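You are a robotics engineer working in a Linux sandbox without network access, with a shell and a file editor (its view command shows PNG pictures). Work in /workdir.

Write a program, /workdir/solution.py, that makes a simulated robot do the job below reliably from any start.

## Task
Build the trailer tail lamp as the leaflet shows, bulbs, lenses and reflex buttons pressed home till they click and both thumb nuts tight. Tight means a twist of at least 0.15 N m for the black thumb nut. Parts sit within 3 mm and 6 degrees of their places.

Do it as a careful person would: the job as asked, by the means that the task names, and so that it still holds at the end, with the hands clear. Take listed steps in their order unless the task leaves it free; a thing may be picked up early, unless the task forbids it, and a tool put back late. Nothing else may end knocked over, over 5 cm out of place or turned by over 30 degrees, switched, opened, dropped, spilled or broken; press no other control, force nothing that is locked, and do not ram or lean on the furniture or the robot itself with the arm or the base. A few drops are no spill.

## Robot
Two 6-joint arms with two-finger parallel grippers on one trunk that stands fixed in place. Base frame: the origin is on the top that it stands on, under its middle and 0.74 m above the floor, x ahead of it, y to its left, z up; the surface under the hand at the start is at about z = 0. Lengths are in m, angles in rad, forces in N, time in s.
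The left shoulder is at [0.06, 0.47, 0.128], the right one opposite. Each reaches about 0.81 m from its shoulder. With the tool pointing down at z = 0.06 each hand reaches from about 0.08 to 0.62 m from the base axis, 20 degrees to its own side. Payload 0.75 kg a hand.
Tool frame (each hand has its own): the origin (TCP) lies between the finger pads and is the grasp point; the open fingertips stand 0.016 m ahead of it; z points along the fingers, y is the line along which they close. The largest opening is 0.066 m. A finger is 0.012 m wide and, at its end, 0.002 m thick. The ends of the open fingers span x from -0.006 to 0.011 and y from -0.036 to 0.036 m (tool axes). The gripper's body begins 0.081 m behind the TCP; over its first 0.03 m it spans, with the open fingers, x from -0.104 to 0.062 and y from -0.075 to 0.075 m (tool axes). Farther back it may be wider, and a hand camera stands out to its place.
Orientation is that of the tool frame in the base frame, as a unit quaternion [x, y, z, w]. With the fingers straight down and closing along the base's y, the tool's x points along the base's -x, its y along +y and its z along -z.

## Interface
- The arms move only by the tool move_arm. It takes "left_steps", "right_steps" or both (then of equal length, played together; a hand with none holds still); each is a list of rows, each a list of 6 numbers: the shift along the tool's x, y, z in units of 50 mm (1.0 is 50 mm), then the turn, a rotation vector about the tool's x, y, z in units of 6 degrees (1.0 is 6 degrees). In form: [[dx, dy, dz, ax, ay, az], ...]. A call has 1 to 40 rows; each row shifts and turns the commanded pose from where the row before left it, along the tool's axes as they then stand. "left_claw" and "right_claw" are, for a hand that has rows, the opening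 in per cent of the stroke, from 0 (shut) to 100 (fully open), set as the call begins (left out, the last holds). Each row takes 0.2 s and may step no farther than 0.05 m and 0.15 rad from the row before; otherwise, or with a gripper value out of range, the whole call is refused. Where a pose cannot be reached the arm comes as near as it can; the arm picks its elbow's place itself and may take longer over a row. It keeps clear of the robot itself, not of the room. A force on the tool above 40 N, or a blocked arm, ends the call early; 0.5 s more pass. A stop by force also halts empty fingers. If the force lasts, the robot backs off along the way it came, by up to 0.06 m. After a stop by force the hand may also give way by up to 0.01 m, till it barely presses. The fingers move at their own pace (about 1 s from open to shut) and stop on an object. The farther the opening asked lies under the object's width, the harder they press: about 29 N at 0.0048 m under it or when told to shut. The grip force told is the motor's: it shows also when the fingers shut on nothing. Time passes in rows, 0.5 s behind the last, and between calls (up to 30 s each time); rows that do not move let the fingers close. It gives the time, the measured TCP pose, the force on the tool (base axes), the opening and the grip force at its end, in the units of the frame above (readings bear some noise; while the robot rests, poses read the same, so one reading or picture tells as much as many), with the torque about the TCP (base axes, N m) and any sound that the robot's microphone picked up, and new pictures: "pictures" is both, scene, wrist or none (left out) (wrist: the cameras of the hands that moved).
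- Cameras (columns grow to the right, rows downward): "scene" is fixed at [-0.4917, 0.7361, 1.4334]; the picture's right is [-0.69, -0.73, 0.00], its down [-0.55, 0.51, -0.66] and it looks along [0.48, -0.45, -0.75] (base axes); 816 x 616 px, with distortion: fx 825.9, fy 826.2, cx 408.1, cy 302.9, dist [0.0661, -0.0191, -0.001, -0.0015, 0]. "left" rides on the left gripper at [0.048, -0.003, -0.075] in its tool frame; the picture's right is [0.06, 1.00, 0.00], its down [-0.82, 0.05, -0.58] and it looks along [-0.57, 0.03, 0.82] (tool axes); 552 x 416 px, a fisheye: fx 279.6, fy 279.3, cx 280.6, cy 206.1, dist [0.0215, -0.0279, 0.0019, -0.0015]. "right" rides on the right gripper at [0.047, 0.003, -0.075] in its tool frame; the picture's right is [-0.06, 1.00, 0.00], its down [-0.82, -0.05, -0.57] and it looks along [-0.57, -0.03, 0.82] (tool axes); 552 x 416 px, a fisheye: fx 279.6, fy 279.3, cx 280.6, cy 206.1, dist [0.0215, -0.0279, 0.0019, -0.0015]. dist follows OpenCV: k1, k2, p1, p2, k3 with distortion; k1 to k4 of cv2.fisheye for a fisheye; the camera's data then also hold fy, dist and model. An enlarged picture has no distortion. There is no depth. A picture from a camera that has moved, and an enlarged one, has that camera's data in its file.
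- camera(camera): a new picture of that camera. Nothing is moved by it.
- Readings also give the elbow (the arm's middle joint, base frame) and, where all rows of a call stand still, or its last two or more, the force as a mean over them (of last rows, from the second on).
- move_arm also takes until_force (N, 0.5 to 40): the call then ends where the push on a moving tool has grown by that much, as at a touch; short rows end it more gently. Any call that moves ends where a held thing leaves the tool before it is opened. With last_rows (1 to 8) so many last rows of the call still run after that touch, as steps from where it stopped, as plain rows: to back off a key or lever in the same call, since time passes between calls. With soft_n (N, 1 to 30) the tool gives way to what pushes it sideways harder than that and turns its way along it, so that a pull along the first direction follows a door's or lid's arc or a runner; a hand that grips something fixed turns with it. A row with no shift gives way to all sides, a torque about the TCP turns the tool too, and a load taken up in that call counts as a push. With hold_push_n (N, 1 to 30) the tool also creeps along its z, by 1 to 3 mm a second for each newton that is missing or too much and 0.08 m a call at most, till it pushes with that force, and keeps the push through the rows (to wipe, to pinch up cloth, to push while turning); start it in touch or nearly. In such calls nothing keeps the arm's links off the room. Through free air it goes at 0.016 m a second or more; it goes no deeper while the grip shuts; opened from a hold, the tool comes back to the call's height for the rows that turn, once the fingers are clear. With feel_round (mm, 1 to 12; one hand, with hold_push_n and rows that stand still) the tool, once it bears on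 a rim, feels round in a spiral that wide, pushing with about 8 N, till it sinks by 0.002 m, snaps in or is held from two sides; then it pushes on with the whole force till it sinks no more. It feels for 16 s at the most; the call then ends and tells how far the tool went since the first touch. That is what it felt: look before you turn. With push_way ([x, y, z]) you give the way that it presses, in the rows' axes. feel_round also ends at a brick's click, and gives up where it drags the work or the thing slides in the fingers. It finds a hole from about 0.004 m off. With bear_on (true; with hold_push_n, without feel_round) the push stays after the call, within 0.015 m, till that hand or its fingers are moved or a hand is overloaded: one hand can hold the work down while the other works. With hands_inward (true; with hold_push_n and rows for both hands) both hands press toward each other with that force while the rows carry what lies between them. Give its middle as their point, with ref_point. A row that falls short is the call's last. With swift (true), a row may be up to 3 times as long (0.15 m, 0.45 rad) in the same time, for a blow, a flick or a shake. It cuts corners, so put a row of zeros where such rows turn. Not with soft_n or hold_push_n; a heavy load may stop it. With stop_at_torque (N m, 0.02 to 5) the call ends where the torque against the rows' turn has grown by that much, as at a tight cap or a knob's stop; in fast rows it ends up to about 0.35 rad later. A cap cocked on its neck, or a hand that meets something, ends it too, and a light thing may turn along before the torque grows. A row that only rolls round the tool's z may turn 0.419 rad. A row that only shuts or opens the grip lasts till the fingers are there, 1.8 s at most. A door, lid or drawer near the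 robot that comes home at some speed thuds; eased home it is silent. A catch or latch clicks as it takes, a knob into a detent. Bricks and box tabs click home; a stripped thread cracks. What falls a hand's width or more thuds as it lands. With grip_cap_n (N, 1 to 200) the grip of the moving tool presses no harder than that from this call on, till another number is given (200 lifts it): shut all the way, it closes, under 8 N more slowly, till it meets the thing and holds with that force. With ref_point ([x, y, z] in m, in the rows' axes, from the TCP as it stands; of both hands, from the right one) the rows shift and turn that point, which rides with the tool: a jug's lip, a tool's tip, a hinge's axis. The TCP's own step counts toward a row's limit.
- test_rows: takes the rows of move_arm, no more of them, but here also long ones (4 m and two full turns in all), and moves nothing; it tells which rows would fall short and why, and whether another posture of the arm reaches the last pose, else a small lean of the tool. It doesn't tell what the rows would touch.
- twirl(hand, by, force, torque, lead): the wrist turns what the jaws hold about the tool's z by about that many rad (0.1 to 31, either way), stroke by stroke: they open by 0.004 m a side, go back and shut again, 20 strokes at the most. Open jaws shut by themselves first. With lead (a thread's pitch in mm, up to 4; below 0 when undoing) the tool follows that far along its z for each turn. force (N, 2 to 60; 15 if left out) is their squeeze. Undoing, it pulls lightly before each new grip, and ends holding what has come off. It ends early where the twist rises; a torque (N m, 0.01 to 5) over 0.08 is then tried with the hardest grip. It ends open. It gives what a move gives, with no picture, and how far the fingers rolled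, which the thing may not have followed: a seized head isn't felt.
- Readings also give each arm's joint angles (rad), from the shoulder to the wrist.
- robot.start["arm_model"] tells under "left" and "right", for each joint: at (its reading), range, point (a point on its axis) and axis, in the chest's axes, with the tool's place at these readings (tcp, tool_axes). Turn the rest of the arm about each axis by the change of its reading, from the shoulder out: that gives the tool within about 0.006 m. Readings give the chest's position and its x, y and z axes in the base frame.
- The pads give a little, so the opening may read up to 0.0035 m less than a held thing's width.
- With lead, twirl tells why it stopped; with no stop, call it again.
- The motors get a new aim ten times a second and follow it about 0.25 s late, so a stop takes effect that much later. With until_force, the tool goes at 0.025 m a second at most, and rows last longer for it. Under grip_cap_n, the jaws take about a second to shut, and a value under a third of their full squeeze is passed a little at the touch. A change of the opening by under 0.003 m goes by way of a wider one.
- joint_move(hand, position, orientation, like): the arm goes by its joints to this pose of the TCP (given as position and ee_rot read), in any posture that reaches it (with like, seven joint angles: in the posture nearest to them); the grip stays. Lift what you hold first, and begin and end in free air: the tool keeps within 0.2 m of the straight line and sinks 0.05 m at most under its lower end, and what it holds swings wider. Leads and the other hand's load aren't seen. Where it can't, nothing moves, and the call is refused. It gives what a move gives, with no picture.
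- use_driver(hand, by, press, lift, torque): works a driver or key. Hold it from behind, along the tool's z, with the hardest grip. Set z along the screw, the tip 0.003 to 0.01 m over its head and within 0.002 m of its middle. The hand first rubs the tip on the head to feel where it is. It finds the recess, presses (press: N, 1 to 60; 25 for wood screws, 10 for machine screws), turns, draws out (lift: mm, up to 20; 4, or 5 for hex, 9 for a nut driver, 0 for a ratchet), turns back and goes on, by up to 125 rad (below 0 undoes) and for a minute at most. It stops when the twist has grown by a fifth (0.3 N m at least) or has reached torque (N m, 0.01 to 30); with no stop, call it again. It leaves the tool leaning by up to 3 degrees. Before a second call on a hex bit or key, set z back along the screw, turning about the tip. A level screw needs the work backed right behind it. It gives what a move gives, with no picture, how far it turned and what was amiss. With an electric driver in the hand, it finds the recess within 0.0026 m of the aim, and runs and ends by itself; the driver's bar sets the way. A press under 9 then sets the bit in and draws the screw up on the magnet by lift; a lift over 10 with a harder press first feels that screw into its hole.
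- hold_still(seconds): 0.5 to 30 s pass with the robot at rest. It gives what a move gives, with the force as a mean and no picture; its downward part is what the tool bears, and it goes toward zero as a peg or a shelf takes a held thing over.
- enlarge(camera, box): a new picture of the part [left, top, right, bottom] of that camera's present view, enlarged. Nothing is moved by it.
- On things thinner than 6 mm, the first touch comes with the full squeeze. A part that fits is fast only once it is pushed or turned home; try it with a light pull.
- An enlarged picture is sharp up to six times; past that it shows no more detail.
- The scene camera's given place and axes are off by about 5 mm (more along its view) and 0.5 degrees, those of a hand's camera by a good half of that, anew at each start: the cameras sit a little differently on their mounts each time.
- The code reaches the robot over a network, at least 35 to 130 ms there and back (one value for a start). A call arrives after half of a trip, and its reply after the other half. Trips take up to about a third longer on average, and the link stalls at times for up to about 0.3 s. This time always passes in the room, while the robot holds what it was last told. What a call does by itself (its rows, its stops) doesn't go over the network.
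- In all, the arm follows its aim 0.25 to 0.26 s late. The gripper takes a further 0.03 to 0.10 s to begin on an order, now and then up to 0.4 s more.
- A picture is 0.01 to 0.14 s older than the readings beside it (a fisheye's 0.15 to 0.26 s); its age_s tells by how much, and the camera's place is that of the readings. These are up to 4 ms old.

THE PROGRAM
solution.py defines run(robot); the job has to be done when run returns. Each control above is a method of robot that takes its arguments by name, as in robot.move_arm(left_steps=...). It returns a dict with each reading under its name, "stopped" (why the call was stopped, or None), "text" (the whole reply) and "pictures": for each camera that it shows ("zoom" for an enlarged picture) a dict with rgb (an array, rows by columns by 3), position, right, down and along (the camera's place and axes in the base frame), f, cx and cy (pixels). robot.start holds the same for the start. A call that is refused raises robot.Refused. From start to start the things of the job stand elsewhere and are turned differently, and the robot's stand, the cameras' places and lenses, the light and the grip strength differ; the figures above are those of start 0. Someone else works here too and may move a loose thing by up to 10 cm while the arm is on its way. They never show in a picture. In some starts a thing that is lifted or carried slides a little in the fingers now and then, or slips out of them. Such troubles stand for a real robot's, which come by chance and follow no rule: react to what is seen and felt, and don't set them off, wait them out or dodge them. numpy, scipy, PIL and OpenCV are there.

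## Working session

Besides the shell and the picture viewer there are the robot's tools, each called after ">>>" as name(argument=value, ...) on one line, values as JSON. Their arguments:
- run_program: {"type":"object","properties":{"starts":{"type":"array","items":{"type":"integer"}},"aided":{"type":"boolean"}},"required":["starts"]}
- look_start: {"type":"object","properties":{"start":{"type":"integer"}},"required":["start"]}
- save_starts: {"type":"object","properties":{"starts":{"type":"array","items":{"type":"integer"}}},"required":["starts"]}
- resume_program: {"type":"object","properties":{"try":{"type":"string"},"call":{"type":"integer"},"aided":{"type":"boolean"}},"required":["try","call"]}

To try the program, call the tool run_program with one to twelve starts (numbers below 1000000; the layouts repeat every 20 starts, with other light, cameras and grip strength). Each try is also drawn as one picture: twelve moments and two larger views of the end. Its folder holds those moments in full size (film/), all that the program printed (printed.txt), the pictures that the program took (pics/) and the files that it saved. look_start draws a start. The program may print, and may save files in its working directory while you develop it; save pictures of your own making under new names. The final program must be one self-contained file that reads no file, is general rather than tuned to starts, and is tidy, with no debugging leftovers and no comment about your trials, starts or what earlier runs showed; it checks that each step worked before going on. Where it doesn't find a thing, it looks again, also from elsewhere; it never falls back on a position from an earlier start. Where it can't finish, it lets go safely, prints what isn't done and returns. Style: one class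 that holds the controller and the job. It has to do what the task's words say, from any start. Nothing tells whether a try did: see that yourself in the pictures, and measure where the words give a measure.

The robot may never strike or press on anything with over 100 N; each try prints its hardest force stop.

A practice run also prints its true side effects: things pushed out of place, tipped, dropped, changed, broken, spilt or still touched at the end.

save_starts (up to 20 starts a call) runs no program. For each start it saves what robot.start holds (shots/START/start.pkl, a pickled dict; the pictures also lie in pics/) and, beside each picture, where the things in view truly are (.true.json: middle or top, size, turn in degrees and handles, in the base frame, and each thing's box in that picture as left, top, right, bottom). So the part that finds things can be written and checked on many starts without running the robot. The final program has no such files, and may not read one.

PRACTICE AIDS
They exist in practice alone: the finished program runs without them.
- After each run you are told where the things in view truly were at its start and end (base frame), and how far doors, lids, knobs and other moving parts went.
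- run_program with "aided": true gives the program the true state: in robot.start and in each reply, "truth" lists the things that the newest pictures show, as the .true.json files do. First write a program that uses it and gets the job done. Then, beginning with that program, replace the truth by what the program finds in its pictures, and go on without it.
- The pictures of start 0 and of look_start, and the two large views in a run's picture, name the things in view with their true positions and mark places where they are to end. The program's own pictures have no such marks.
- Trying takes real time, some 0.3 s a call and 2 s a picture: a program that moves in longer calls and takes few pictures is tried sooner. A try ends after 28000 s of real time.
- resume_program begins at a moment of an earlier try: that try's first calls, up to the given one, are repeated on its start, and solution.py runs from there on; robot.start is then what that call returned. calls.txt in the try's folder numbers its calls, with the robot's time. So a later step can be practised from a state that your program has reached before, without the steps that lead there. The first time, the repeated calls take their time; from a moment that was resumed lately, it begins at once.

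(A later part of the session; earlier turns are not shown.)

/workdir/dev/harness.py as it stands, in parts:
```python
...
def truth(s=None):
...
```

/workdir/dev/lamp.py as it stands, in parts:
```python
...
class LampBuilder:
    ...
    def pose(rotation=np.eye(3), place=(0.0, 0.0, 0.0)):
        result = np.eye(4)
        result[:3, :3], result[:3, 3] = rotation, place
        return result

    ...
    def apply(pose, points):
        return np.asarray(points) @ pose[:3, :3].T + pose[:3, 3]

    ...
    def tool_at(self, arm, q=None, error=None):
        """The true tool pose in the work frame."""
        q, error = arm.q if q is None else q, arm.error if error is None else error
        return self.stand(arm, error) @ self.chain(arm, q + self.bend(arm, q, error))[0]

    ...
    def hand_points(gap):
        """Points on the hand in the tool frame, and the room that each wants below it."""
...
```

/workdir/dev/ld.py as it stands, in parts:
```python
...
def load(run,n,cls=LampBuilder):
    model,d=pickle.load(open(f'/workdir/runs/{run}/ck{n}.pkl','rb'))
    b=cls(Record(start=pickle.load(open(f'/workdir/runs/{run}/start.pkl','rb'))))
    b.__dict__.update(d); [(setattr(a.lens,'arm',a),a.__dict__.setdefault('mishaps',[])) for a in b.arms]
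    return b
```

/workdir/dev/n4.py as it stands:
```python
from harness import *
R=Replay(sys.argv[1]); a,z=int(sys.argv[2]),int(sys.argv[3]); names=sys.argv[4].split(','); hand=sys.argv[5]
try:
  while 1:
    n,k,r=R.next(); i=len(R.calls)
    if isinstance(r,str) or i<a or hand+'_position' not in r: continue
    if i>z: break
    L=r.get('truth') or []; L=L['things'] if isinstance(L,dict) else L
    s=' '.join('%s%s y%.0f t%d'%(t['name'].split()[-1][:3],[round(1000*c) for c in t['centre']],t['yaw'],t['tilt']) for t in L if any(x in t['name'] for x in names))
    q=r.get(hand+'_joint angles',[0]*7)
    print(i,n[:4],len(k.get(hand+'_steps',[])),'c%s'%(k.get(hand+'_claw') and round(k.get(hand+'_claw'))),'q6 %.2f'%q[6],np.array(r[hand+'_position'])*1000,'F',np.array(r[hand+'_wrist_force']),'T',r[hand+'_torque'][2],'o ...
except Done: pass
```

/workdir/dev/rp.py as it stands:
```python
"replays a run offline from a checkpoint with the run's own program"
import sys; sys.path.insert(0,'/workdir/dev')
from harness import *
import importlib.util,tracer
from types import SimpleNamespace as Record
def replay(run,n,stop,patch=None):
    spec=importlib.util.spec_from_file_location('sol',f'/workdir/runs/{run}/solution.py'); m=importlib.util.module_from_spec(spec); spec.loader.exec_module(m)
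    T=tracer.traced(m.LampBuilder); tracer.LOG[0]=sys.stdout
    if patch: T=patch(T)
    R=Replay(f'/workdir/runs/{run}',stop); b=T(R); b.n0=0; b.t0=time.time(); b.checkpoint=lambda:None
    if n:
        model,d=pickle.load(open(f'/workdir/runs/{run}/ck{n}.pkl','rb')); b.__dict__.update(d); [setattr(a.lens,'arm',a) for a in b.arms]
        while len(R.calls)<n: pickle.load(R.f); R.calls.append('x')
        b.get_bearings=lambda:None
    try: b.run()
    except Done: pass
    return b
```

>>> run_program(starts=[61,62,63,64,66,68,70,72,73,75,76], aided=true)

```text
start 61: the program ran to its end; ended at 1415 s after 894 calls; force stops 0; side effects: none; picture: runs/036_start61/film.png
truly, at the start (base frame, m): silver reflector bowl middle [0.546, 0.272, 0.017], turned -133.0 degrees; silver reflector bowl middle [0.303, 0.127, 0.019], turned 33.0 degrees; silver reflector bowl middle [0.291, 0.235, 0.019], turned 175.0 degrees; lamp bezel middle [0.275, -0.085, 0.023], turned -90.0 degrees; orange bulb middle [0.587, 0.2, 0.019], turned -28.0 degrees; amber lens middle [0.321, -0.428, 0.031], turned 113.0 degrees; red bulb middle [0.395, 0.218, 0.028], turned 14.0 degrees; red lens middle [0.381, -0.331, 0.031], turned -178.0 degrees; white bulb middle [0.558, 0.05, 0.016], turned -102.0 degrees; frosted white lens middle [0.297, -0.341, 0.031], turned -32.0 degrees; black thumb nut middle [0.55, -0.351, 0.009], turned 126.0 degrees; red reflex button middle [0.2, 0.095, 0.01], turned 120.0 degrees; black thumb nut middle [0.27, -0.265, 0.017], turned -151.0 degrees; red reflex button middle [0.382, 0.336, 0.01], turned 121.0 degrees; tail lamp housing middle [0.4, -0.085, 0.032], turned -90.0 degrees; tail lamp job board middle [0.375,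 -0.085, 0.011], turned -90.0 degrees
truly, at the end (base frame, m): lamp bezel middle [0.425, -0.085, 0.039], turned -90.0 degrees; amber lens middle [0.425, -0.013, 0.055], turned -148.0 degrees; red lens middle [0.425, -0.085, 0.055], turned -151.0 degrees; frosted white lens middle [0.426, -0.157, 0.055], turned -21.0 degrees; black thumb nut middle [0.424, 0.036, 0.049], turned -167.0 degrees; red reflex button middle [0.362, -0.201, 0.028], turned 151.0 degrees; black thumb nut middle [0.426, -0.206, 0.049], turned 119.0 degrees; red reflex button middle [0.36, 0.031, 0.028], turned 155.0 degrees
The lamp is built.

start 62: the program ran to its end; ended at 1139 s after 817 calls; force stops 0; side effects: none; picture: runs/036_start62/film.png
truly, at the start (base frame, m): silver reflector bowl middle [0.222, 0.148, 0.019], turned 153.0 degrees; silver reflector bowl middle [0.381, 0.356, 0.019], turned 176.0 degrees; silver reflector bowl middle [0.454, -0.097, 0.019], turned 79.0 degrees; lamp bezel middle [0.225, -0.035, 0.023], turned -90.0 degrees; orange bulb middle [0.516, 0.359, 0.009], turned 90.0 degrees; amber lens middle [0.351, -0.406, 0.031], turned -90.0 degrees; red bulb middle [0.323, 0.178, 0.028], turned 121.0 degrees; red lens middle [0.358, -0.274, 0.031], turned 91.0 degrees; white bulb middle [0.552, 0.226, 0.019], turned -171.0 degrees; frosted white lens middle [0.459, 0.001, 0.031], turned 2.0 degrees; black thumb nut middle [0.242, -0.216, 0.017], turned -34.0 degrees; red reflex button middle [0.416, 0.176, 0.019], turned 5.0 degrees; black thumb nut middle [0.417, -0.207, 0.017], turned -98.0 degrees; red reflex button middle [0.331, 0.277, 0.019], turned -160.0 degrees; tail lamp housing middle [0.35, -0.035, 0.032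], turned -90.0 degrees; tail lamp job board middle [0.325, -0.035, 0.011], turned -90.0 degrees
truly, at the end (base frame, m): silver reflector bowl middle [0.375, 0.037, 0.043], turned 168.0 degrees; silver reflector bowl middle [0.374, -0.035, 0.043], turned 137.0 degrees; lamp bezel middle [0.3, -0.048, 0.024], turned -81.0 degrees; orange bulb middle [0.374, 0.037, 0.052], turned 16.0 degrees; amber lens middle [0.374, 0.037, 0.055], turned -4.0 degrees; red bulb middle [0.374, -0.035, 0.052], turned 103.0 degrees; red lens middle [0.374, -0.035, 0.055], turned 105.0 degrees; white bulb middle [0.374, -0.107, 0.052], turned 107.0 degrees; frosted white lens middle [0.374, -0.107, 0.055], turned 2.0 degrees; black thumb nut middle [0.242, -0.216, 0.017], turned -34.0 degrees; red reflex button middle [0.416, 0.176, 0.019], turned 5.0 degrees; black thumb nut middle [0.417, -0.207, 0.017], turned -98.0 degrees; red reflex button middle [0.331, 0.277, 0.019], turned -160.0 degrees
Trouble: the fingers have missed the bulb.
Trouble: the bezel has slipped out of the fingers.
Trouble: no bezel can be taken.
Trouble: no bezel can be taken.
Trouble: no bezel can be taken.
Trouble: no bezel can be taken.
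Trouble: no bezel can be taken.
Trouble: no bezel can be taken.
Trouble: no bezel can be taken.
Trouble: no bezel can be taken.
Trouble: no bezel can be taken.
Trouble: no bezel can be taken.
Trouble: no bezel can be taken.
Trouble: no bezel can be taken.
Trouble: no bezel can be taken.
Trouble: no bezel can be taken.
Trouble: no bezel can be taken.
Trouble: no bezel can be taken.
Trouble: no bezel can be taken.
Trouble: no bezel can be taken.
Trouble: no bezel can be taken.
Not done: middle bezel, left nut, right nut, left button, right button.

start 63: the program ran to its end; ended at 1226 s after 808 calls; force stops 0; side effects: none; picture: runs/036_start63/film.png
truly, at the start (base frame, m): silver reflector bowl middle [0.181, 0.281, 0.019], turned 92.0 degrees; silver reflector bowl middle [0.38, 0.272, 0.019], turned -17.0 degrees; silver reflector bowl middle [0.271, 0.396, 0.019], turned -145.0 degrees; lamp bezel middle [0.225, 0.015, 0.023], turned -90.0 degrees; orange bulb middle [0.447, 0.192, 0.028], turned 1.0 degrees; amber lens middle [0.242, -0.186, 0.031], turned -128.0 degrees; red bulb middle [0.489, 0.426, 0.019], turned -77.0 degrees; red lens middle [0.367, -0.357, 0.031], turned 99.0 degrees; white bulb middle [0.396, 0.199, 0.028], turned 95.0 degrees; frosted white lens middle [0.441, -0.182, 0.031], turned -77.0 degrees; black thumb nut middle [0.477, -0.117, 0.017], turned -95.0 degrees; red reflex button middle [0.485, 0.33, 0.019], turned -22.0 degrees; black thumb nut middle [0.311, -0.162, 0.017], turned -95.0 degrees; red reflex button middle [0.15, 0.193, 0.01], turned 15.0 degrees; tail lamp housing middle [0.35, 0.015, 0.032], turned -90.0 degrees; tail lamp job board middle [0.325, 0.015, 0.011], turned -90.0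 degrees
truly, at the end (base frame, m): lamp bezel middle [0.374, 0.015, 0.039], turned -90.0 degrees; amber lens middle [0.374, 0.087, 0.055], turned -146.0 degrees; red lens middle [0.375, 0.015, 0.055], turned 136.0 degrees; frosted white lens middle [0.375, -0.057, 0.055], turned -60.0 degrees; black thumb nut middle [0.374, 0.136, 0.049], turned -152.0 degrees; red reflex button middle [0.31, 0.13, 0.028], turned -44.0 degrees; black thumb nut middle [0.376, -0.106, 0.049], turned -132.0 degrees; red reflex button middle [0.312, -0.102, 0.028], turned 164.0 degrees
The lamp is built.

start 64: the program ran to its end; ended at 1436 s after 922 calls; force stops 0; side effects: none; picture: runs/036_start64/film.png
truly, at the start (base frame, m): silver reflector bowl middle [0.489, 0.332, 0.019], turned -136.0 degrees; silver reflector bowl middle [0.206, 0.274, 0.019], turned -47.0 degrees; silver reflector bowl middle [0.459, 0.035, 0.019], turned 88.0 degrees; lamp bezel middle [0.225, -0.035, 0.023], turned -90.0 degrees; orange bulb middle [0.171, 0.12, 0.028], turned 72.0 degrees; amber lens middle [0.35, -0.378, 0.031], turned -86.0 degrees; red bulb middle [0.456, 0.137, 0.028], turned -153.0 degrees; red lens middle [0.618, -0.353, 0.022], turned 62.0 degrees; white bulb middle [0.433, 0.298, 0.028], turned -141.0 degrees; frosted white lens middle [0.39, -0.286, 0.031], turned -4.0 degrees; black thumb nut middle [0.217, -0.21, 0.017], turned 54.0 degrees; red reflex button middle [0.272, 0.335, 0.019], turned -78.0 degrees; black thumb nut middle [0.477, -0.149, 0.017], turned -118.0 degrees; red reflex button middle [0.365, 0.258, 0.019], turned -158.0 degrees; tail lamp housing middle [0.35, -0.035, 0.032], turned -90.0 degrees; tail lamp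 job board middle [0.325, -0.035, 0.011], turned -90.0 degrees
truly, at the end (base frame, m): lamp bezel middle [0.374, -0.036, 0.039], turned -90.0 degrees; amber lens middle [0.374, 0.037, 0.055], turned -73.0 degrees; red lens middle [0.374, -0.035, 0.055], turned 104.0 degrees; frosted white lens middle [0.374, -0.107, 0.055], turned 24.0 degrees; black thumb nut middle [0.374, 0.086, 0.049], turned -25.0 degrees; red reflex button middle [0.31, 0.081, 0.028], turned -77.0 degrees; black thumb nut middle [0.374, -0.156, 0.049], turned -146.0 degrees; red reflex button middle [0.31, -0.151, 0.028], turned 49.0 degrees
Trouble: the bowl is no longer where it was.
The lamp is built.

start 66: the program ran to its end; ended at 1313 s after 832 calls; force stops 0; side effects: none; picture: runs/036_start66/film.png
truly, at the start (base frame, m): silver reflector bowl middle [0.141, 0.226, 0.019], turned -24.0 degrees; silver reflector bowl middle [0.437, 0.382, 0.019], turned -112.0 degrees; silver reflector bowl middle [0.295, 0.428, 0.015], turned 7.0 degrees; lamp bezel middle [0.175, 0.015, 0.023], turned -90.0 degrees; orange bulb middle [0.388, 0.404, 0.028], turned -176.0 degrees; amber lens middle [0.237, -0.301, 0.031], turned 80.0 degrees; red bulb middle [0.336, 0.258, 0.028], turned -60.0 degrees; red lens middle [0.329, -0.353, 0.031], turned -43.0 degrees; white bulb middle [0.233, 0.298, 0.028], turned -101.0 degrees; frosted white lens middle [0.416, -0.129, 0.031], turned 158.0 degrees; black thumb nut middle [0.202, -0.167, 0.017], turned -46.0 degrees; red reflex button middle [0.431, 0.314, 0.019], turned -23.0 degrees; black thumb nut middle [0.522, -0.243, 0.008], turned 42.0 degrees; red reflex button middle [0.202, 0.357, 0.019],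 turned -101.0 degrees; tail lamp housing middle [0.3, 0.015, 0.032], turned -90.0 degrees; tail lamp job board middle [0.275, 0.015, 0.011], turned -90.0 degrees
truly, at the end (base frame, m): lamp bezel middle [0.324, 0.014, 0.039], turned -90.0 degrees; amber lens middle [0.325, 0.086, 0.055], turned -170.0 degrees; red lens middle [0.325, 0.014, 0.055], turned -5.0 degrees; frosted white lens middle [0.325, -0.058, 0.055], turned 168.0 degrees; black thumb nut middle [0.324, -0.107, 0.049], turned -105.0 degrees; red reflex button middle [0.261, 0.131, 0.028], turned -45.0 degrees; black thumb nut middle [0.325, 0.135, 0.049], turned -26.0 degrees; red reflex button middle [0.26, -0.101, 0.028], turned 92.0 degrees
Trouble: the lens is no longer where it was.
The lamp is built.

start 68: the program ran to its end; ended at 1330 s after 889 calls; force stops 0; side effects: none; picture: runs/036_start68/film.png
truly, at the start (base frame, m): silver reflector bowl middle [0.276, 0.339, 0.019], turned 57.0 degrees; silver reflector bowl middle [0.463, 0.129, 0.019], turned 14.0 degrees; silver reflector bowl middle [0.393, 0.156, 0.019], turned -112.0 degrees; lamp bezel middle [0.225, -0.035, 0.023], turned -90.0 degrees; orange bulb middle [0.375, 0.364, 0.028], turned 118.0 degrees; amber lens middle [0.203, -0.233, 0.031], turned 174.0 degrees; red bulb middle [0.328, 0.435, 0.019], turned -174.0 degrees; red lens middle [0.432, -0.359, 0.031], turned -151.0 degrees; white bulb middle [0.257, 0.193, 0.028], turned -175.0 degrees; frosted white lens middle [0.285, -0.477, 0.022], turned 154.0 degrees; black thumb nut middle [0.504, -0.303, 0.008], turned -150.0 degrees; red reflex button middle [0.311, 0.158, 0.019], turned 92.0 degrees; black thumb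 nut middle [0.444, -0.127, 0.017], turned -93.0 degrees; red reflex button middle [0.375, 0.289, 0.019], turned -81.0 degrees; tail lamp housing middle [0.35, -0.035, 0.032], turned -90.0 degrees; tail lamp job board middle [0.325, -0.035, 0.011], turned -90.0 degrees
truly, at the end (base frame, m): lamp bezel middle [0.374, -0.036, 0.039], turned -90.0 degrees; amber lens middle [0.374, 0.037, 0.055], turned 105.0 degrees; red lens middle [0.374, -0.035, 0.055], turned -119.0 degrees; frosted white lens middle [0.374, -0.107, 0.055], turned -156.0 degrees; black thumb nut middle [0.374, 0.086, 0.049], turned -148.0 degrees; red reflex button middle [0.31, 0.081, 0.028], turned 83.0 degrees; black thumb nut middle [0.374, -0.156, 0.049], turned -82.0 degrees; red reflex button middle [0.31, -0.151, 0.028], turned -153.0 degrees
The lamp is built.

start 70: the program ran to its end; ended at 1301 s after 865 calls; force stops 0; side effects: none; picture: runs/036_start70/film.png
truly, at the start (base frame, m): silver reflector bowl middle [0.261, 0.261, 0.019], turned -16.0 degrees; silver reflector bowl middle [0.549, 0.284, 0.016], turned -177.0 degrees; silver reflector bowl middle [0.249, 0.113, 0.019], turned -31.0 degrees; lamp bezel middle [0.275, -0.085, 0.023], turned -90.0 degrees; orange bulb middle [0.35, 0.177, 0.028], turned 68.0 degrees; amber lens middle [0.375, -0.437, 0.031], turned 167.0 degrees; red bulb middle [0.394, 0.08, 0.028], turned 11.0 degrees; red lens middle [0.489, -0.5, 0.027], turned 32.0 degrees; white bulb middle [0.317, 0.293, 0.028], turned -9.0 degrees; frosted white lens middle [0.416, -0.276, 0.031], turned -122.0 degrees; black thumb nut middle [0.552, -0.347, 0.009], turned 116.0 degrees; red reflex button middle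 [0.529, 0.118, 0.019], turned -157.0 degrees; black thumb nut middle [0.512, -0.14, 0.017], turned -140.0 degrees; red reflex button middle [0.423, 0.297, 0.019], turned -166.0 degrees; tail lamp housing middle [0.4, -0.085, 0.032], turned -90.0 degrees; tail lamp job board middle [0.375, -0.085, 0.011], turned -90.0 degrees
truly, at the end (base frame, m): lamp bezel middle [0.424, -0.085, 0.039], turned -90.0 degrees; amber lens middle [0.424, -0.013, 0.055], turned -150.0 degrees; red lens middle [0.425, -0.085, 0.055], turned 145.0 degrees; frosted white lens middle [0.425, -0.157, 0.055], turned -113.0 degrees; black thumb nut middle [0.424, 0.036, 0.049], turned 127.0 degrees; red reflex button middle [0.362, -0.201, 0.028], turned 157.0 degrees; black thumb nut middle [0.426, -0.206, 0.049], turned -169.0 degrees; red reflex button middle [0.36, 0.031, 0.028], turned 175.0 degrees
The lamp is built.

start 72: the program ran to its end; ended at 1372 s after 856 calls; force stops 0; side effects: none; picture: runs/036_start72/film.png
truly, at the start (base frame, m): silver reflector bowl middle [0.427, 0.325, 0.016], turned 143.0 degrees; silver reflector bowl middle [0.234, 0.256, 0.019], turned -79.0 degrees; silver reflector bowl middle [0.203, -0.024, 0.017], turned 64.0 degrees; lamp bezel middle [0.275, -0.085, 0.023], turned -90.0 degrees; amber lens middle [0.306, -0.379, 0.031], turned 167.0 degrees; red bulb middle [0.338, 0.095, 0.028], turned 149.0 degrees; red lens middle [0.607, -0.533, 0.022], turned -95.0 degrees; white bulb middle [0.551, 0.19, 0.019], turned -101.0 degrees; frosted white lens middle [0.459, -0.293, 0.031], turned 29.0 degrees; black thumb nut middle [0.403, -0.384, 0.017], turned 119.0 degrees; red reflex button middle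 [0.271, 0.123, 0.019], turned -177.0 degrees; black thumb nut middle [0.316, -0.265, 0.017], turned 154.0 degrees; red reflex button middle [0.419, 0.163, 0.019], turned -171.0 degrees; tail lamp housing middle [0.4, -0.085, 0.032], turned -90.0 degrees; tail lamp job board middle [0.375, -0.085, 0.011], turned -90.0 degrees; tail lamp leaflet middle [0.662, -0.094, 0.133], turned -92.0 degrees
truly, at the end (base frame, m): lamp bezel middle [0.425, -0.085, 0.039], turned -90.0 degrees; amber lens middle [0.425, -0.013, 0.055], turned -107.0 degrees; red lens middle [0.425, -0.085, 0.055], turned -33.0 degrees; frosted white lens middle [0.426, -0.157, 0.055], turned 50.0 degrees; black thumb nut middle [0.424, 0.036, 0.049], turned 106.0 degrees; red reflex button middle [0.36, 0.031, 0.028], turned -158.0 degrees; black thumb nut middle [0.426, -0.206, 0.049], turned 128.0 degrees; red reflex button middle [0.362, -0.201, 0.028], turned 160.0 degrees
The lamp is built.

start 73: the program ran to its end; ended at 1361 s after 853 calls; force stops 0; side effects: none; picture: runs/036_start73/film.png
truly, at the start (base frame, m): silver reflector bowl middle [0.578, 0.343, 0.01], turned -133.0 degrees; silver reflector bowl middle [0.253, 0.319, 0.019], turned -104.0 degrees; silver reflector bowl middle [0.133, 0.304, 0.019], turned 158.0 degrees; lamp bezel middle [0.175, 0.015, 0.023], turned -90.0 degrees; orange bulb middle [0.171, 0.186, 0.028], turned 132.0 degrees; amber lens middle [0.416, 0.034, 0.031], turned -97.0 degrees; red bulb middle [0.189, 0.348, 0.028], turned 67.0 degrees; red lens middle [0.454, -0.3, 0.028], turned 141.0 degrees; white bulb middle [0.514, 0.278, 0.019], turned -32.0 degrees; frosted white lens middle [0.223,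 -0.325, 0.031], turned 167.0 degrees; black thumb nut middle [0.418, -0.4, 0.008], turned 86.0 degrees; red reflex button middle [0.236, 0.425, 0.01], turned -128.0 degrees; black thumb nut middle [0.393, -0.128, 0.017], turned -88.0 degrees; red reflex button middle [0.404, 0.139, 0.019], turned 15.0 degrees; tail lamp housing middle [0.3, 0.015, 0.032], turned -90.0 degrees; tail lamp job board middle [0.275, 0.015, 0.011], turned -90.0 degrees
truly, at the end (base frame, m): lamp bezel middle [0.324, 0.015, 0.039], turned -90.0 degrees; amber lens middle [0.324, 0.087, 0.055], turned -90.0 degrees; red lens middle [0.324, 0.015, 0.055], turned -165.0 degrees; frosted white lens middle [0.325, -0.057, 0.055], turned -176.0 degrees; black thumb nut middle [0.324, 0.136, 0.049], turned -29.0 degrees; red reflex button middle [0.261, -0.102, 0.028], turned 84.0 degrees; black thumb nut middle [0.325, -0.106, 0.049], turned -133.0 degrees; red reflex button middle [0.26, 0.13, 0.028], turned 16.0 degrees
Trouble: the lens is no longer where it was.
The lamp is built.

start 75: the program ran to its end; ended at 1323 s after 875 calls; force stops 0; side effects: none; picture: runs/036_start75/film.png
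truly, at the start (base frame, m): silver reflector bowl middle [0.487, 0.309, 0.019], turned 24.0 degrees; silver reflector bowl middle [0.475, 0.094, 0.019], turned -57.0 degrees; silver reflector bowl middle [0.222, 0.221, 0.019], turned -94.0 degrees; lamp bezel middle [0.225, -0.035, 0.023], turned -90.0 degrees; orange bulb middle [0.389, 0.241, 0.028], turned 49.0 degrees; amber lens middle [0.358, -0.294, 0.031], turned -35.0 degrees; red bulb middle [0.182, 0.282, 0.028], turned -131.0 degrees; red lens middle [0.472, -0.503, 0.022], turned -44.0 degrees; white bulb middle [0.413, 0.378, 0.019], turned -149.0 degrees; frosted white lens middle [0.24, -0.298, 0.031], turned -93.0 degrees; black thumb nut middle [0.341, -0.379, 0.017], turned 149.0 degrees; red reflex button middle [0.328, 0.356, 0.019], turned 34.0 degrees; black thumb nut middle [0.485, -0.357, 0.017], turned -132.0 degrees; red reflex button middle [0.142, 0.072, 0.01], turned 142.0 degrees; tail lamp housing middle [0.35, -0.035, 0.032], turned -90.0 degrees; tail lamp job board middle [0.325, -0.035, 0.011], turned -90.0 degrees
truly, at the end (base frame, m): lamp bezel middle [0.373, -0.036, 0.039], turned -90.0 degrees; amber lens middle [0.373, 0.037, 0.055], turned 0.0 degrees; red lens middle [0.373, -0.035, 0.055], turned 9.0 degrees; frosted white lens middle [0.374, -0.107, 0.055], turned -87.0 degrees; black thumb nut middle [0.374, -0.156, 0.049], turned 137.0 degrees; red reflex button middle [0.309, 0.081, 0.028], turned 16.0 degrees; black thumb nut middle [0.373, 0.086, 0.049], turned -162.0 degrees; red reflex button middle [0.31, -0.151, 0.028], turned 180.0 degrees
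The lamp is built.

start 76: the program ran to its end; ended at 1276 s after 835 calls; force stops 0; side effects: none; picture: runs/036_start76/film.png
truly, at the start (base frame, m): silver reflector bowl middle [0.173, 0.238, 0.019], turned -107.0 degrees; silver reflector bowl middle [0.428, 0.469, 0.01], turned -48.0 degrees; silver reflector bowl middle [0.26, 0.329, 0.019], turned 9.0 degrees; lamp bezel middle [0.175, 0.015, 0.023], turned -90.0 degrees; orange bulb middle [0.282, 0.395, 0.028], turned 123.0 degrees; amber lens middle [0.454, -0.363, 0.028], turned 112.0 degrees; red bulb middle [0.266, 0.271, 0.028], turned 32.0 degrees; red lens middle [0.414, -0.111, 0.031], turned -1.0 degrees; white bulb middle [0.139, 0.329, 0.028], turned 179.0 degrees; frosted white lens middle [0.351, -0.255, 0.031], turned -85.0 degrees; black thumb nut middle [0.269, -0.354, 0.017], turned 113.0 degrees; red reflex button middle [0.347, 0.275, 0.019], turned -102.0 degrees; black thumb nut middle [0.438, -0.245, 0.017], turned 121.0 degrees; red reflex button middle [0.43, 0.213, 0.019], turned -56.0 degrees; tail lamp housing middle [0.3, 0.015, 0.032], turned -90.0 degrees; tail lamp job board middle [0.275, 0.015, 0.011], turned -90.0 degrees
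truly, at the end (base frame, m): lamp bezel middle [0.324, 0.015, 0.039], turned -90.0 degrees; amber lens middle [0.324, 0.087, 0.055], turned 171.0 degrees; red lens middle [0.325, 0.015, 0.055], turned 16.0 degrees; frosted white lens middle [0.325, -0.057, 0.055], turned -56.0 degrees; black thumb nut middle [0.324, 0.136, 0.049], turned 65.0 degrees; red reflex button middle [0.262, -0.102, 0.028], turned -121.0 degrees; black thumb nut middle [0.326, -0.106, 0.049], turned 103.0 degrees
The lamp is built.
```

```bash
cd /workdir; cp dev/lamp.py solution.py; grep -n -B14 -A8 "missed the bulb" runs/036_start62/trace.txt | cut -c1-220; grep -n -B10 -A14 "bezel has slipped" runs/036_start62/trace.txt | cut -c1-220; tail -22 runs/036_start76/trace.txt | cut -c1-200
```

```text
78-322   HEARD snap
79-322   lower 40:(-0.1 0.5 38.8 F2) 27:(0.3 0.4 26.4 F3) 18:(0.6 -0.1 16.9 F4) 9:(0.1 0.2 9.2 F3) 3:(0.2 0.2 3.4 F4) -2:(0.5 0.3 0.6 F14)
80-323   HEARD pop
81-327   seat bulb/orange True 0.69 [-1.4 2.4 3.2] t5 | 0.73 [2.2 -1.5 4.9] t7 | 0.66 [1.7 -1.2 6.7] t5
82-332   lamp [-0.1 0.0 0.0] yaw -0.06 0.85 from [3.9 -5.2] calls 5
83-337   HEARD snap
84-337   lower 35:(0.5 0.5 32.8 F4) 18:(0.6 -0.4 17.5 F4) 8:(0.4 -0.2 7.5 F3) 0:(0.2 0.3 0.9 F2)
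85-338 == advance ('bulb', 'white') t=461 real 640
86-344   inspect left [202.9 261.2 20.5] -> bulb/white [202.8 261.0 20.7] t0 0.95 
87-344   plan bulb/white white left 6.7 lean 10 roll -47 str 0.541 -> spot [-220.0 -76.0 0.0] t0 lean 10 roll 3 str 0.562
88-347   lower 47:(-0.8 0.7 46.6 F3) 37:(-0.7 1.0 38.3 F4)
89-349   last look [0.3 0.3 -0.3] 0.96
90-352   lower 22:(1.0 -0.5 23.2 F4) 9:(-0.4 0.6 10.4 F2) 0:(1.4 -0.7 6.0 F7)
91-353   lower -0:(1.3 -0.7 5.7 F4)
92:356   TROUBLE RuntimeError('the fingers have missed the bulb')
93-356 == advance ('bulb', 'white') t=486 real 670
94-364   inspect left [203.0 261.3 20.4] -> bulb/white [202.8 261.2 20.3] t0 0.96 
95-364   plan bulb/white white left 7.2 lean 20 roll -5 str 0.494 -> spot [-220.0 -76.0 0.0] t0 lean 20 roll 3 str 0.525
96-367   lower 47:(-0.6 -0.4 47.5 F4) 37:(-0.2 1.4 37.4 F3)
97-369   last look [-0.3 -0.0 -0.1] 0.96
98-372   lower 22:(0.1 1.3 22.4 F3) 9:(-0.1 0.0 9.1 F4) 0:(-0.3 0.1 0.3 F4)
99-374   picked, opening 0.0174
100-377   grip [1.6 0.0 10.9] moved [-0.1 0.9 0.7] [0.2 0.0 -0.1] 0.74 0.74 0.74 0.27
155-533   press -4:(0.0 0.1 0.6 F8) -6:(0.3 0.4 -0.3 F9) 1
156-538   seat lens/white True 0.72 [-0.3 -0.1 0.5] t1 | 0.72 [-0.3 -0.2 0.6] t1 | 0.37 [0.3 0.4 12.8] t3
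157-538 == advance ('bezel', 'middle') t=722 real 1103
158-546   plan bezel/None middle right 0.6 lean 5 roll 22 str 0.466 -> SEAT lean 5 roll 37 str 0.542
159-549   lower 47:(-0.3 -0.8 47.4 F3) 37:(0.2 -0.4 36.6 F4)
160-551   last look [-0.3 0.3 -0.6] 0.68
161-554   lower 22:(-0.7 -0.0 22.8 F4) 9:(-0.6 -0.9 8.6 F2) 0:(-0.0 -0.3 0.0 F2)
162-556   picked, opening 0.0586
163-557   HEARD thud
164-557   STOPPED stopped in row 7 (right hand): the held thing left the tool; the commanded pose is now the measured one
165:557   TROUBLE RuntimeError('the bezel has slipped out of the fingers')
166-557 == advance ('bezel', 'middle') t=747 real 1142
167-577 stock 6 views; bezel/None [-49.7 -13.1 22.4] t2 0.71 ; missing []
168-583   NO PLAN bezel/None ('bezel', 'middle')
169-591   inspect left [-18.6 312.4 18.1] -> button/red [-18.1 312.3 19.6] t29 0.90 
170-599   TROUBLE RuntimeError('no bezel can be taken')
171-599 == advance ('bezel', 'middle') t=812 real 1248
172-605   NO PLAN bezel/None ('bezel', 'middle')
173-611   TROUBLE RuntimeError('no bezel can be taken')
174-611 == advance ('bezel', 'middle') t=830 real 1278
175-617   NO PLAN bezel/None ('bezel', 'middle')
176-623   TROUBLE RuntimeError('no bezel can be taken')
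177-623 == advance ('bezel', 'middle') t=848 real 1308
178-629   NO PLAN bezel/None ('bezel', 'middle')
179-635   TROUBLE RuntimeError('no bezel can be taken')
771   lower 22:(-0.2 -0.0 22.3 F3) 9:(1.2 -0.9 9.9 F2) 0:(1.6 -1.2 0.6 F3)
773   picked, opening 0.0324
776   lamp [0.8 -0.8 0.1] yaw 0.27 0.83 from [41.5 -34.1] calls 3
777   grip [4.5 0.0 10.8] moved [-0.3 -0.5 0.2] [-0.1 -2.1 -0.0] 0.91 0.90 0.88 0.40
782   HEARD snap
782   lower 32:(-0.4 -1.0 32.2 F3) 19:(-0.2 -1.3 18.1 F2) 10:(0.7 -1.1 10.3 F2) -2:(0.6 -0.3 0.4 F8)
787   seat button/red True 0.98 [0.9 -0.1 0.5] t0 | 0.97 [0.9 -0.1 0.6] t0 | 0.66 [0.8 -0.2 1.8] t1
787 == advance ('button', 'right') t=1211 real 2445
795   inspect left [47.4 259.7 18.3] -> button/red [47.8 259.9 18.8] t0 0.97 
795   plan button/red right left 3.9 lean 15 roll -6 str 0.308 -> SEAT lean 15 roll 12 str 0.564
798   lower 47:(-0.1 0.3 47.9 F3) 37:(-0.2 0.3 38.3 F3)
800   last look [0.1 -0.1 0.2] 0.97
803   lower 22:(0.4 0.7 23.6 F3) 9:(0.1 -0.4 11.3 F4) 0:(0.4 -0.4 1.3 F5)
805   picked, opening 0.0322
808   lamp [0.7 -1.0 0.3] yaw 0.29 0.82 from [35.6 57.1] calls 3
809   grip [2.6 0.0 11.5] moved [-0.8 -1.0 1.7] [-0.1 -3.9 0.0] 0.60 0.63 0.61 0.55
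814   lower 32:(0.2 -0.3 29.6 F3) 19:(0.9 0.4 19.4 F1) 10:(-0.0 1.3 6.3 F4) -2:(1.3 -1.4 0.3 F9)
817   press -4:(1.3 -1.5 0.1 F10) -6:(1.3 -1.4 0.1 F9) -8:(1.3 -1.3 -0.3 F12) 0
822   seat button/red True 0.95 [0.9 0.6 2.4] t1 | 0.98 [0.8 0.7 2.5] t0 | 0.24 [1.2 0.2 12.5] t4
827   lamp [1.1 -1.0 0.1] yaw 0.23 0.81 from [37.4 51.9] calls 5
832   HEARD snap
832   lower 35:(0.4 0.0 35.0 F-3) 18:(-0.1 0.1 17.5 F3) 8:(0.4 -0.0 7.7 F4) 0:(0.6 -0.2 2.2 F5)
```

View /workdir/runs/036_start62/film.png

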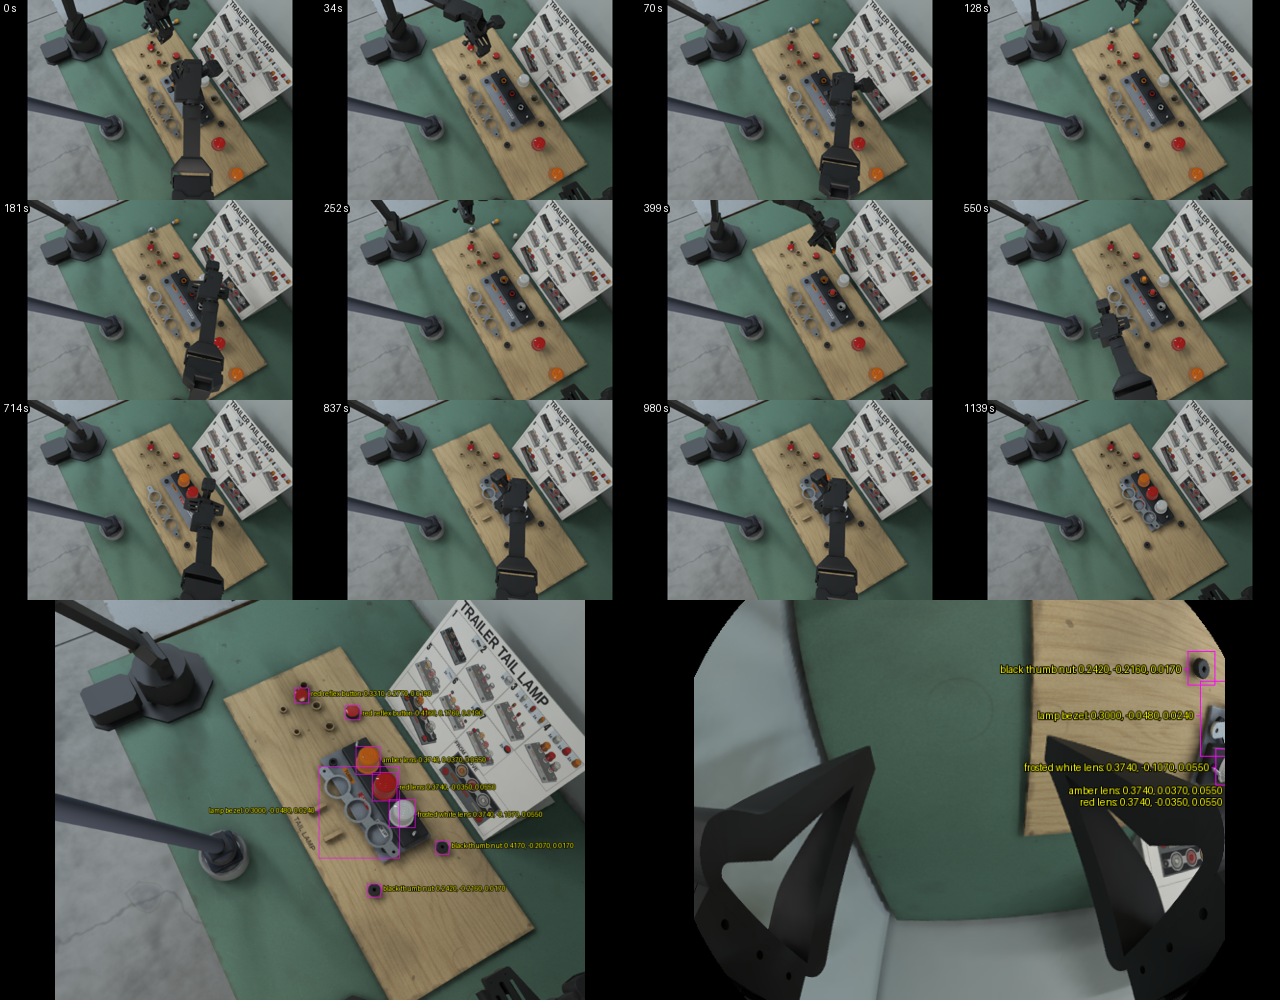

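```bash
cd /workdir/runs; for r in 032* 036*; do echo -n "$r "; grep -A9 "advance ('bezel'" $r/trace.txt | grep -E " grip " | head -1 | cut -c1-120; echo; done | grep grip; echo; for r in 032* 036*; do echo -n "$r: "; grep " grip " $r/trace.txt | python3 -c "
import sys,re,numpy as np
o=[]
for l in sys.stdin:
    v=[np.array(x.split(),float) for x in re.findall(r'\[([^\]]*)\]',l)]
    o.append('%.0f/%.0f/%.0f'%(v[1][0],v[1][2],v[2][1]) if abs(v[1][0])>1.8 or abs(v[1][2])>2 or abs(v[2][1])>4.5 else '.')
print(' '.join(o))"; done; cd ../dev; python3 n4.py ../runs/036_start62 552 560 bezel right | cut -c1-220
```

```text
032_start41 858   grip [1.8 0.0 10.9] moved [-0.1 -0.3 0.6] [0.6 -0.4 -0.1] 0.70 0.70 0.70 0.69
032_start45 433   grip [2.1 0.0 11.8] moved [-0.0 -0.6 -0.2] [-0.2 -0.1 0.0] 0.70 0.70 0.70 0.32
032_start47 521   grip [2.7 0.0 11.0] moved [-0.3 -0.4 0.0] [0.3 -0.2 0.1] 0.78 0.78 0.78 0.76
032_start49 522   grip [2.0 0.0 10.3] moved [-0.3 0.8 -0.3] [-0.2 0.0 0.0] 0.73 0.73 0.73 0.32
032_start51 498   grip [2.3 0.0 11.1] moved [-0.0 0.0 0.0] [0.2 -0.3 -0.0] 0.73 0.74 0.73 0.42
032_start54 498   grip [0.8 0.0 10.1] moved [-0.2 -0.5 0.3] [-0.0 -0.0 -0.0] 0.75 0.76 0.75 0.36
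036_start61 534   grip [2.1 0.0 10.9] moved [-0.9 -0.4 -0.1] [0.2 -0.1 -0.1] 0.76 0.76 0.76 0.40
036_start63 424   grip [2.0 0.0 10.4] moved [-0.1 -0.3 -0.4] [0.1 -0.1 0.0] 0.73 0.73 0.73 0.36
036_start64 507   grip [2.1 0.0 9.9] moved [-0.3 -0.1 0.6] [0.0 -0.0 -0.1] 0.76 0.77 0.76 0.77
036_start66 441   grip [1.7 0.0 10.9] moved [-0.2 -0.2 -0.1] [-0.1 -0.3 0.1] 0.77 0.77 0.77 0.44
036_start68 474   grip [2.2 0.0 10.4] moved [-0.1 0.2 -0.0] [0.2 -0.0 -0.0] 0.73 0.73 0.73 0.41
036_start70 473   grip [1.3 0.0 11.5] moved [-0.3 -0.2 0.6] [0.2 -0.3 -0.0] 0.75 0.75 0.75 0.75
036_start72 467   grip [1.6 0.0 10.1] moved [0.4 -0.3 -0.1] [0.1 -0.2 0.1] 0.81 0.81 0.80 0.35
036_start73 469   grip [1.4 0.0 10.4] moved [0.2 0.5 -0.0] [-0.3 -0.3 0.0] 0.68 0.69 0.68 0.68
036_start75 488   grip [2.3 0.0 11.0] moved [-0.4 -0.1 0.2] [0.1 -0.1 -0.1] 0.75 0.75 0.75 0.34
036_start76 426   grip [2.3 0.0 10.8] moved [-0.3 -0.9 -0.0] [0.1 -0.2 -0.0] 0.72 0.72 0.71 0.40

032_start41: . . . . . . 0/4/-1 . . . 1/-2/-5 . . . . . 1/5/-1 . . . . . . .
032_start42: . . . . .
032_start45: . . . . . 1/-2/0 . . . . -0/1/5 . . . . .
032_start47: . . . . . . . . . . . . . . . . . . . . . . . . . . . . . .
032_start49: . . . . . 2/0/-5 . . 2/-4/-1 . . . . 0/3/0 -1/2/4 . . . . . . -2/3/-4
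032_start51: . . . . . . . . . . . 2/6/-0 -0/1/5 . . . . . . .
032_start52: -1/2/-5 . . . . . . . . . .
032_start54: . . . . . . . . -1/-0/5 . . . . . . . . . . . .
036_start61: . . . . . . 1/-2/-10 . . . . . . . . -2/1/3 . .
036_start62: -0/3/-1 . . . . . . . . . -1/2/5 -3/2/4
036_start63: . . . . . . . . -1/2/6 . . . . . .
036_start64: . . . . . . . . . -0/2/6 -1/2/5 . . . . . . .
036_start66: . . . . . . . . . . . . . . . .
036_start68: . . . . . . . . . . . . . . . . . .
036_start70: . . . . . . . . . . 2/3/-1 . . . . -1/5/-3 .
036_start72: . . -0/4/-3 . . . . . . . 1/3/-0 . . . . . .
036_start73: . . . . . . 1/-3/-1 . . . . . . 0/4/-0 -0/4/-1 .
036_start75: . . . . . . . . . . . . . . . . . .
036_start76: . . . . . . . . -1/2/6 . . . . . . .
552 move 2 cNone q6 -0.45 [228.7 -37.2  55.6] F [0.2 1.5 4.2] T -0.05 o65.5 g0 bez[225, -35, 23] y-90 t0  
553 move 2 cNone q6 -0.45 [228.7 -38.2  41.5] F [0.8 1.4 2.3] T -0.06 o65.5 g0 bez[225, -35, 23] y-90 t0  
554 move 2 cNone q6 -0.45 [229.2 -37.6  33. ] F [0.8 1.5 2.3] T -0.02 o65.5 g0 bez[225, -35, 23] y-90 t0  
555 move 6 c0.0 q6 -0.45 [229.1 -36.7  32.6] F [-0.7  2.8  7.3] T -0.03 o58.6 g28 bez[225, -34, 23] y-90 t0  
556 move 4 cNone q6 -0.45 [231.8 -37.8  77.1] F [-0.9  0.5 -5. ] T 0.08 o58.6 g28 bez[228, -36, 65] y-85 t0  
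557 move 7 cNone q6 -0.67 [335.8 -52.3 135.4] F [ 8.1 11.5  1.5] T 0.01 o0.3 g0 bez[300, -48, 24] y-81 t2 thud stopped in row 7 (right hand): the held thing left the tool; the commanded pose is now the measured one
558 move 3 cNone q6 -0.66 [335.  -52.5 136.5] F [ 7.5 10.3  1. ] T 0.01 o0.0 g20 bez[300, -48, 24] y-81 t2  
559 join 0 cNone q6 -0.66 [334.4 -53.7 131.3] F [-4.  -7.4 -1.6] T 0.03 o0.0 g20 bez[300, -48, 24] y-81 t2  
560 move 17 c100 q6 1.32 [250.2 -34.7 154.1] F [ 1.9  5.2 -2.1] T 0.01 o66.1 g0 bez[300, -48, 24] y-81 t2  
```

```bash
cd /workdir/dev; python3 n4.py ../runs/036_start62 345 356 "white bulb,leaflet" left | cut -c1-220; cd ../runs; for r in 036*; do echo "== $r: lamp $(grep -c ' lamp ' $r/trace.txt) pop $(grep -c 'HEARD pop' $r/trace.txt) heard: $(grep HEARD $r/trace.txt | awk '{print $3}' | sort | uniq -c | tr '\n' ' ') short $(grep -c SHORT $r/trace.txt) stop $(grep -c STOPPED $r/trace.txt) relay $(grep -c 'spot \[' $r/trace.txt) stock $(grep -c stock $r/trace.txt) rej $(grep -c REJECTED $r/trace.txt) seatFalse $(grep -c 'seat .* False' $r/trace.txt) strokes $(grep -c 'stroke (0.75' $r/trace.txt)"; grep 'stroke (0.75' $r/trace.txt | awk '{for(i=1;i<=NF;i++) if($i=="T") printf "%s ", $(i+1)}'; echo; done; grep -h SHORT 036*/trace.txt | cut -c1-200
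```

```text
345 move 17 c42 q6 -0.81 [555.5 226.7 121.2] F [ 3.1 -1.2  3.3] T -0.02 o27.5 g0 bul[552, 226, 19] y-171 t0 lea[605, -26, 133] y-90 t0  
346 move 5 cNone q6 -0.82 [551.7 229.2  85.4] F [ 2.1 -0.9  3.4] T 0.0 o27.5 g0 bul[552, 226, 19] y-171 t0 lea[605, -26, 133] y-90 t0  
347 move 2 cNone q6 -0.82 [551.8 229.5  77.2] F [ 2.1 -0.8  4.3] T 0.01 o27.5 g0 bul[552, 226, 19] y-171 t0 lea[605, -26, 133] y-90 t0  
348 hold 0 cNone q6 -0.82 [551.7 229.6  76.7] F [ 1.9 -0.9  2.8] T 0.02 o27.5 g0 bul[552, 226, 19] y-171 t0 lea[605, -26, 133] y-90 t0  
350 move 3 cNone q6 -0.83 [553.7 228.3  61.8] F [ 2.6 -2.   3.6] T 0.01 o27.5 g0 bul[552, 226, 19] y-171 t0 lea[605, -26, 133] y-90 t0  
351 move 2 cNone q6 -0.84 [552.3 229.4  49. ] F [ 2.6 -1.8  2.5] T -0.01 o27.5 g0 bul[552, 226, 19] y-171 t0 lea[605, -26, 133] y-90 t0  
352 move 2 cNone q6 -0.85 [554.  228.1  44.5] F [-0.7 -0.1  6.7] T -0.16 o27.5 g0 bul[552, 226, 19] y-171 t0 lea[606, -26, 133] y-90 t0  
353 move 1 cNone q6 -0.85 [554.  228.   44.2] F [-6.6  2.   4.3] T -0.1 o27.5 g0 bul[552, 226, 19] y-171 t0 lea[606, -26, 133] y-90 t0  
354 move 1 cNone q6 -0.85 [553.9 227.9  44. ] F [ 2.7 -1.  -1.1] T 0.02 o27.5 g0 bul[552, 226, 19] y-171 t0 lea[606, -26, 133] y-90 t0  
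355 move 3 c42 q6 -0.85 [553.8 227.8  44.2] F [ 2.5 -1.1 -0.5] T -0.04 o27.5 g0 bul[552, 226, 19] y-171 t0 lea[606, -26, 133] y-90 t0  
356 move 5 cNone q6 -0.84 [554.1 228.1  83.7] F [-0.4  1.  -4.8] T 0.01 o27.5 g0 bul[552, 226, 19] y-171 t0 lea[606, -26, 133] y-90 t0  
== 036_start61: lamp 18 pop 1 heard:       1 pop       9 snap  short 0 stop 0 relay 4 stock 1 rej 0 seatFalse 0 strokes 8
0.29 0.31 0.30 0.28 0.39 0.40 0.37 0.38 
== 036_start62: lamp 11 pop 2 heard:       2 pop       8 snap       1 thud  short 0 stop 1 relay 4 stock 2 rej 0 seatFalse 0 strokes 0

== 036_start63: lamp 19 pop 2 heard:       2 pop      10 snap  short 0 stop 0 relay 1 stock 1 rej 0 seatFalse 0 strokes 8
0.31 0.25 0.32 0.31 0.33 0.25 0.26 0.23 
== 036_start64: lamp 19 pop 2 heard:       2 pop      10 snap  short 0 stop 0 relay 4 stock 2 rej 0 seatFalse 0 strokes 8
0.25 0.28 0.39 0.34 0.33 0.34 0.31 0.36 
== 036_start66: lamp 19 pop 1 heard:       1 pop       9 snap  short 0 stop 0 relay 1 stock 2 rej 0 seatFalse 0 strokes 8
0.25 0.33 0.37 0.32 0.25 0.22 0.26 0.27 
== 036_start68: lamp 18 pop 1 heard:       1 pop       9 snap  short 0 stop 0 relay 4 stock 1 rej 0 seatFalse 0 strokes 8
0.21 0.22 0.24 0.23 0.18 0.17 0.16 0.25 
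== 036_start70: lamp 18 pop 1 heard:       1 pop       9 snap  short 0 stop 0 relay 3 stock 1 rej 0 seatFalse 0 strokes 8
0.28 0.29 0.33 0.34 0.27 0.26 0.25 0.28 
== 036_start72: lamp 18 pop 1 heard:       1 pop       9 snap  short 0 stop 0 relay 3 stock 1 rej 0 seatFalse 0 strokes 8
0.24 0.22 0.16 0.24 0.19 0.22 0.23 0.25 
== 036_start73: lamp 19 pop 1 heard:       1 pop       9 snap  short 0 stop 0 relay 1 stock 2 rej 0 seatFalse 0 strokes 8
0.33 0.39 0.35 0.36 0.29 0.29 0.26 0.27 
== 036_start75: lamp 20 pop 2 heard:       2 pop      10 snap  short 0 stop 0 relay 3 stock 1 rej 0 seatFalse 0 strokes 8
0.30 0.37 0.35 0.36 0.31 0.32 0.30 0.31 
== 036_start76: lamp 21 pop 2 heard:       2 pop      10 snap  short 0 stop 0 relay 1 stock 1 rej 0 seatFalse 0 strokes 8
0.27 0.32 0.35 0.35 0.26 0.22 0.25 0.19 
```

```bash
cd /workdir/dev; cat > a.py <<'EOF'
from rp import *
keep={}
def patch(T):
    class U(T):
        def pick(s,m): keep['m']=m; return super().pick(m)
    return U
b=replay('036_start62',338,353,patch)
m=keep['m']; arm=m.arm; tool=b.tool_at(arm)
print(b.leaflet.pose[:3,3]*1000, np.degrees(np.arctan2(*b.leaflet.pose[1::-1,0])),b.leaflet.score); print(tool)
P,room=b.hand_points(0.028); W=b.apply(tool,P); L=b.apply(np.linalg.inv(b.leaflet.pose),W)
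d=np.c_[(0.76*L[:,2]-L[:,0])/1.256,np.abs(L[:,1])-0.217].max(axis=1)
for i in np.argsort(d)[:6]: print(P[i]*1000,L[i]*1000,d[i]*1000)
import glob,json
for r in sorted(glob.glob('../runs/03[26]*')):
    import re
    c=sorted(int(f.split('ck')[1][:-4]) for f in glob.glob(r+'/ck*.pkl'))[0]
    d=pickle.load(open(r+'/ck%d.pkl'%c,'rb'))[1]; lf=d['leaflet']
    t=[t for t in truth(r) if 'leaflet' in t['name']][0]
    print(r[-11:],(lf.pose[:2,3]*1000).round(0),'%.1f %.2f'%(np.degrees(np.arctan2(*lf.pose[1::-1,0])),lf.score),t['c']*1000,t['yaw'],t['size'])
EOF
python3 a.py
```

```text
338 == advance ('bulb', 'white') t=461 real 2890
344   inspect left [202.9 261.2 20.5] -> bulb/white [202.8 261.0 20.7] t0 0.95 
344   plan bulb/white white left 6.7 lean 10 roll -47 str 0.541 -> spot [-220.0 -76.0 0.0] t0 lean 10 roll 3 str 0.562
347   lower 47:(-0.8 0.7 46.6 F3) 37:(-0.7 1.0 38.3 F4)
349   last look [0.3 0.3 -0.3] 0.96
352   lower 22:(1.0 -0.5 23.2 F4) 9:(-0.4 0.6 10.4 F2) 0:(1.4 -0.7 6.0 F7)
353   lower -0:(1.3 -0.7 5.7 F4)
[159.37   4.97   4.05] 0.13417304317548143 0.4890276313777659
[[-0.33  0.94  0.07  0.2 ]
 [ 0.93  0.33 -0.18  0.26]
 [-0.19  0.01 -0.98  0.05]
 [ 0.    0.    0.    1.  ]]
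[-110.   27.  -96.] [ 99.63 179.55 158.13] 16.358256170771984
[-12.83 -30.17 -14.  ] [ 20.25 236.18  58.51] 19.28021480085886
[-87.5  27.  -96. ] [ 92.34 200.4  153.85] 19.57503529236146
[-19.03 -18.1  -31.  ] [ 32.39 237.43  76.51] 20.508009777153934
[ -9.94 -26.39  -6.  ] [ 23.47 238.7   50.15] 21.70303829754672
[-15.73 -17.2  -22.  ] [ 32.83 239.2   67.06] 22.204791550122728Traceback (most recent call last):
  File "/workdir/dev/a.py", line 18, in <module>
    t=[t for t in truth(r) if 'leaflet' in t['name']][0]
      ~~~~~~~~~~~~~~~~~~~~~~~~~~~~~~~~~~~~~~~~~~~~~~~^^^
IndexError: list index out of range
```

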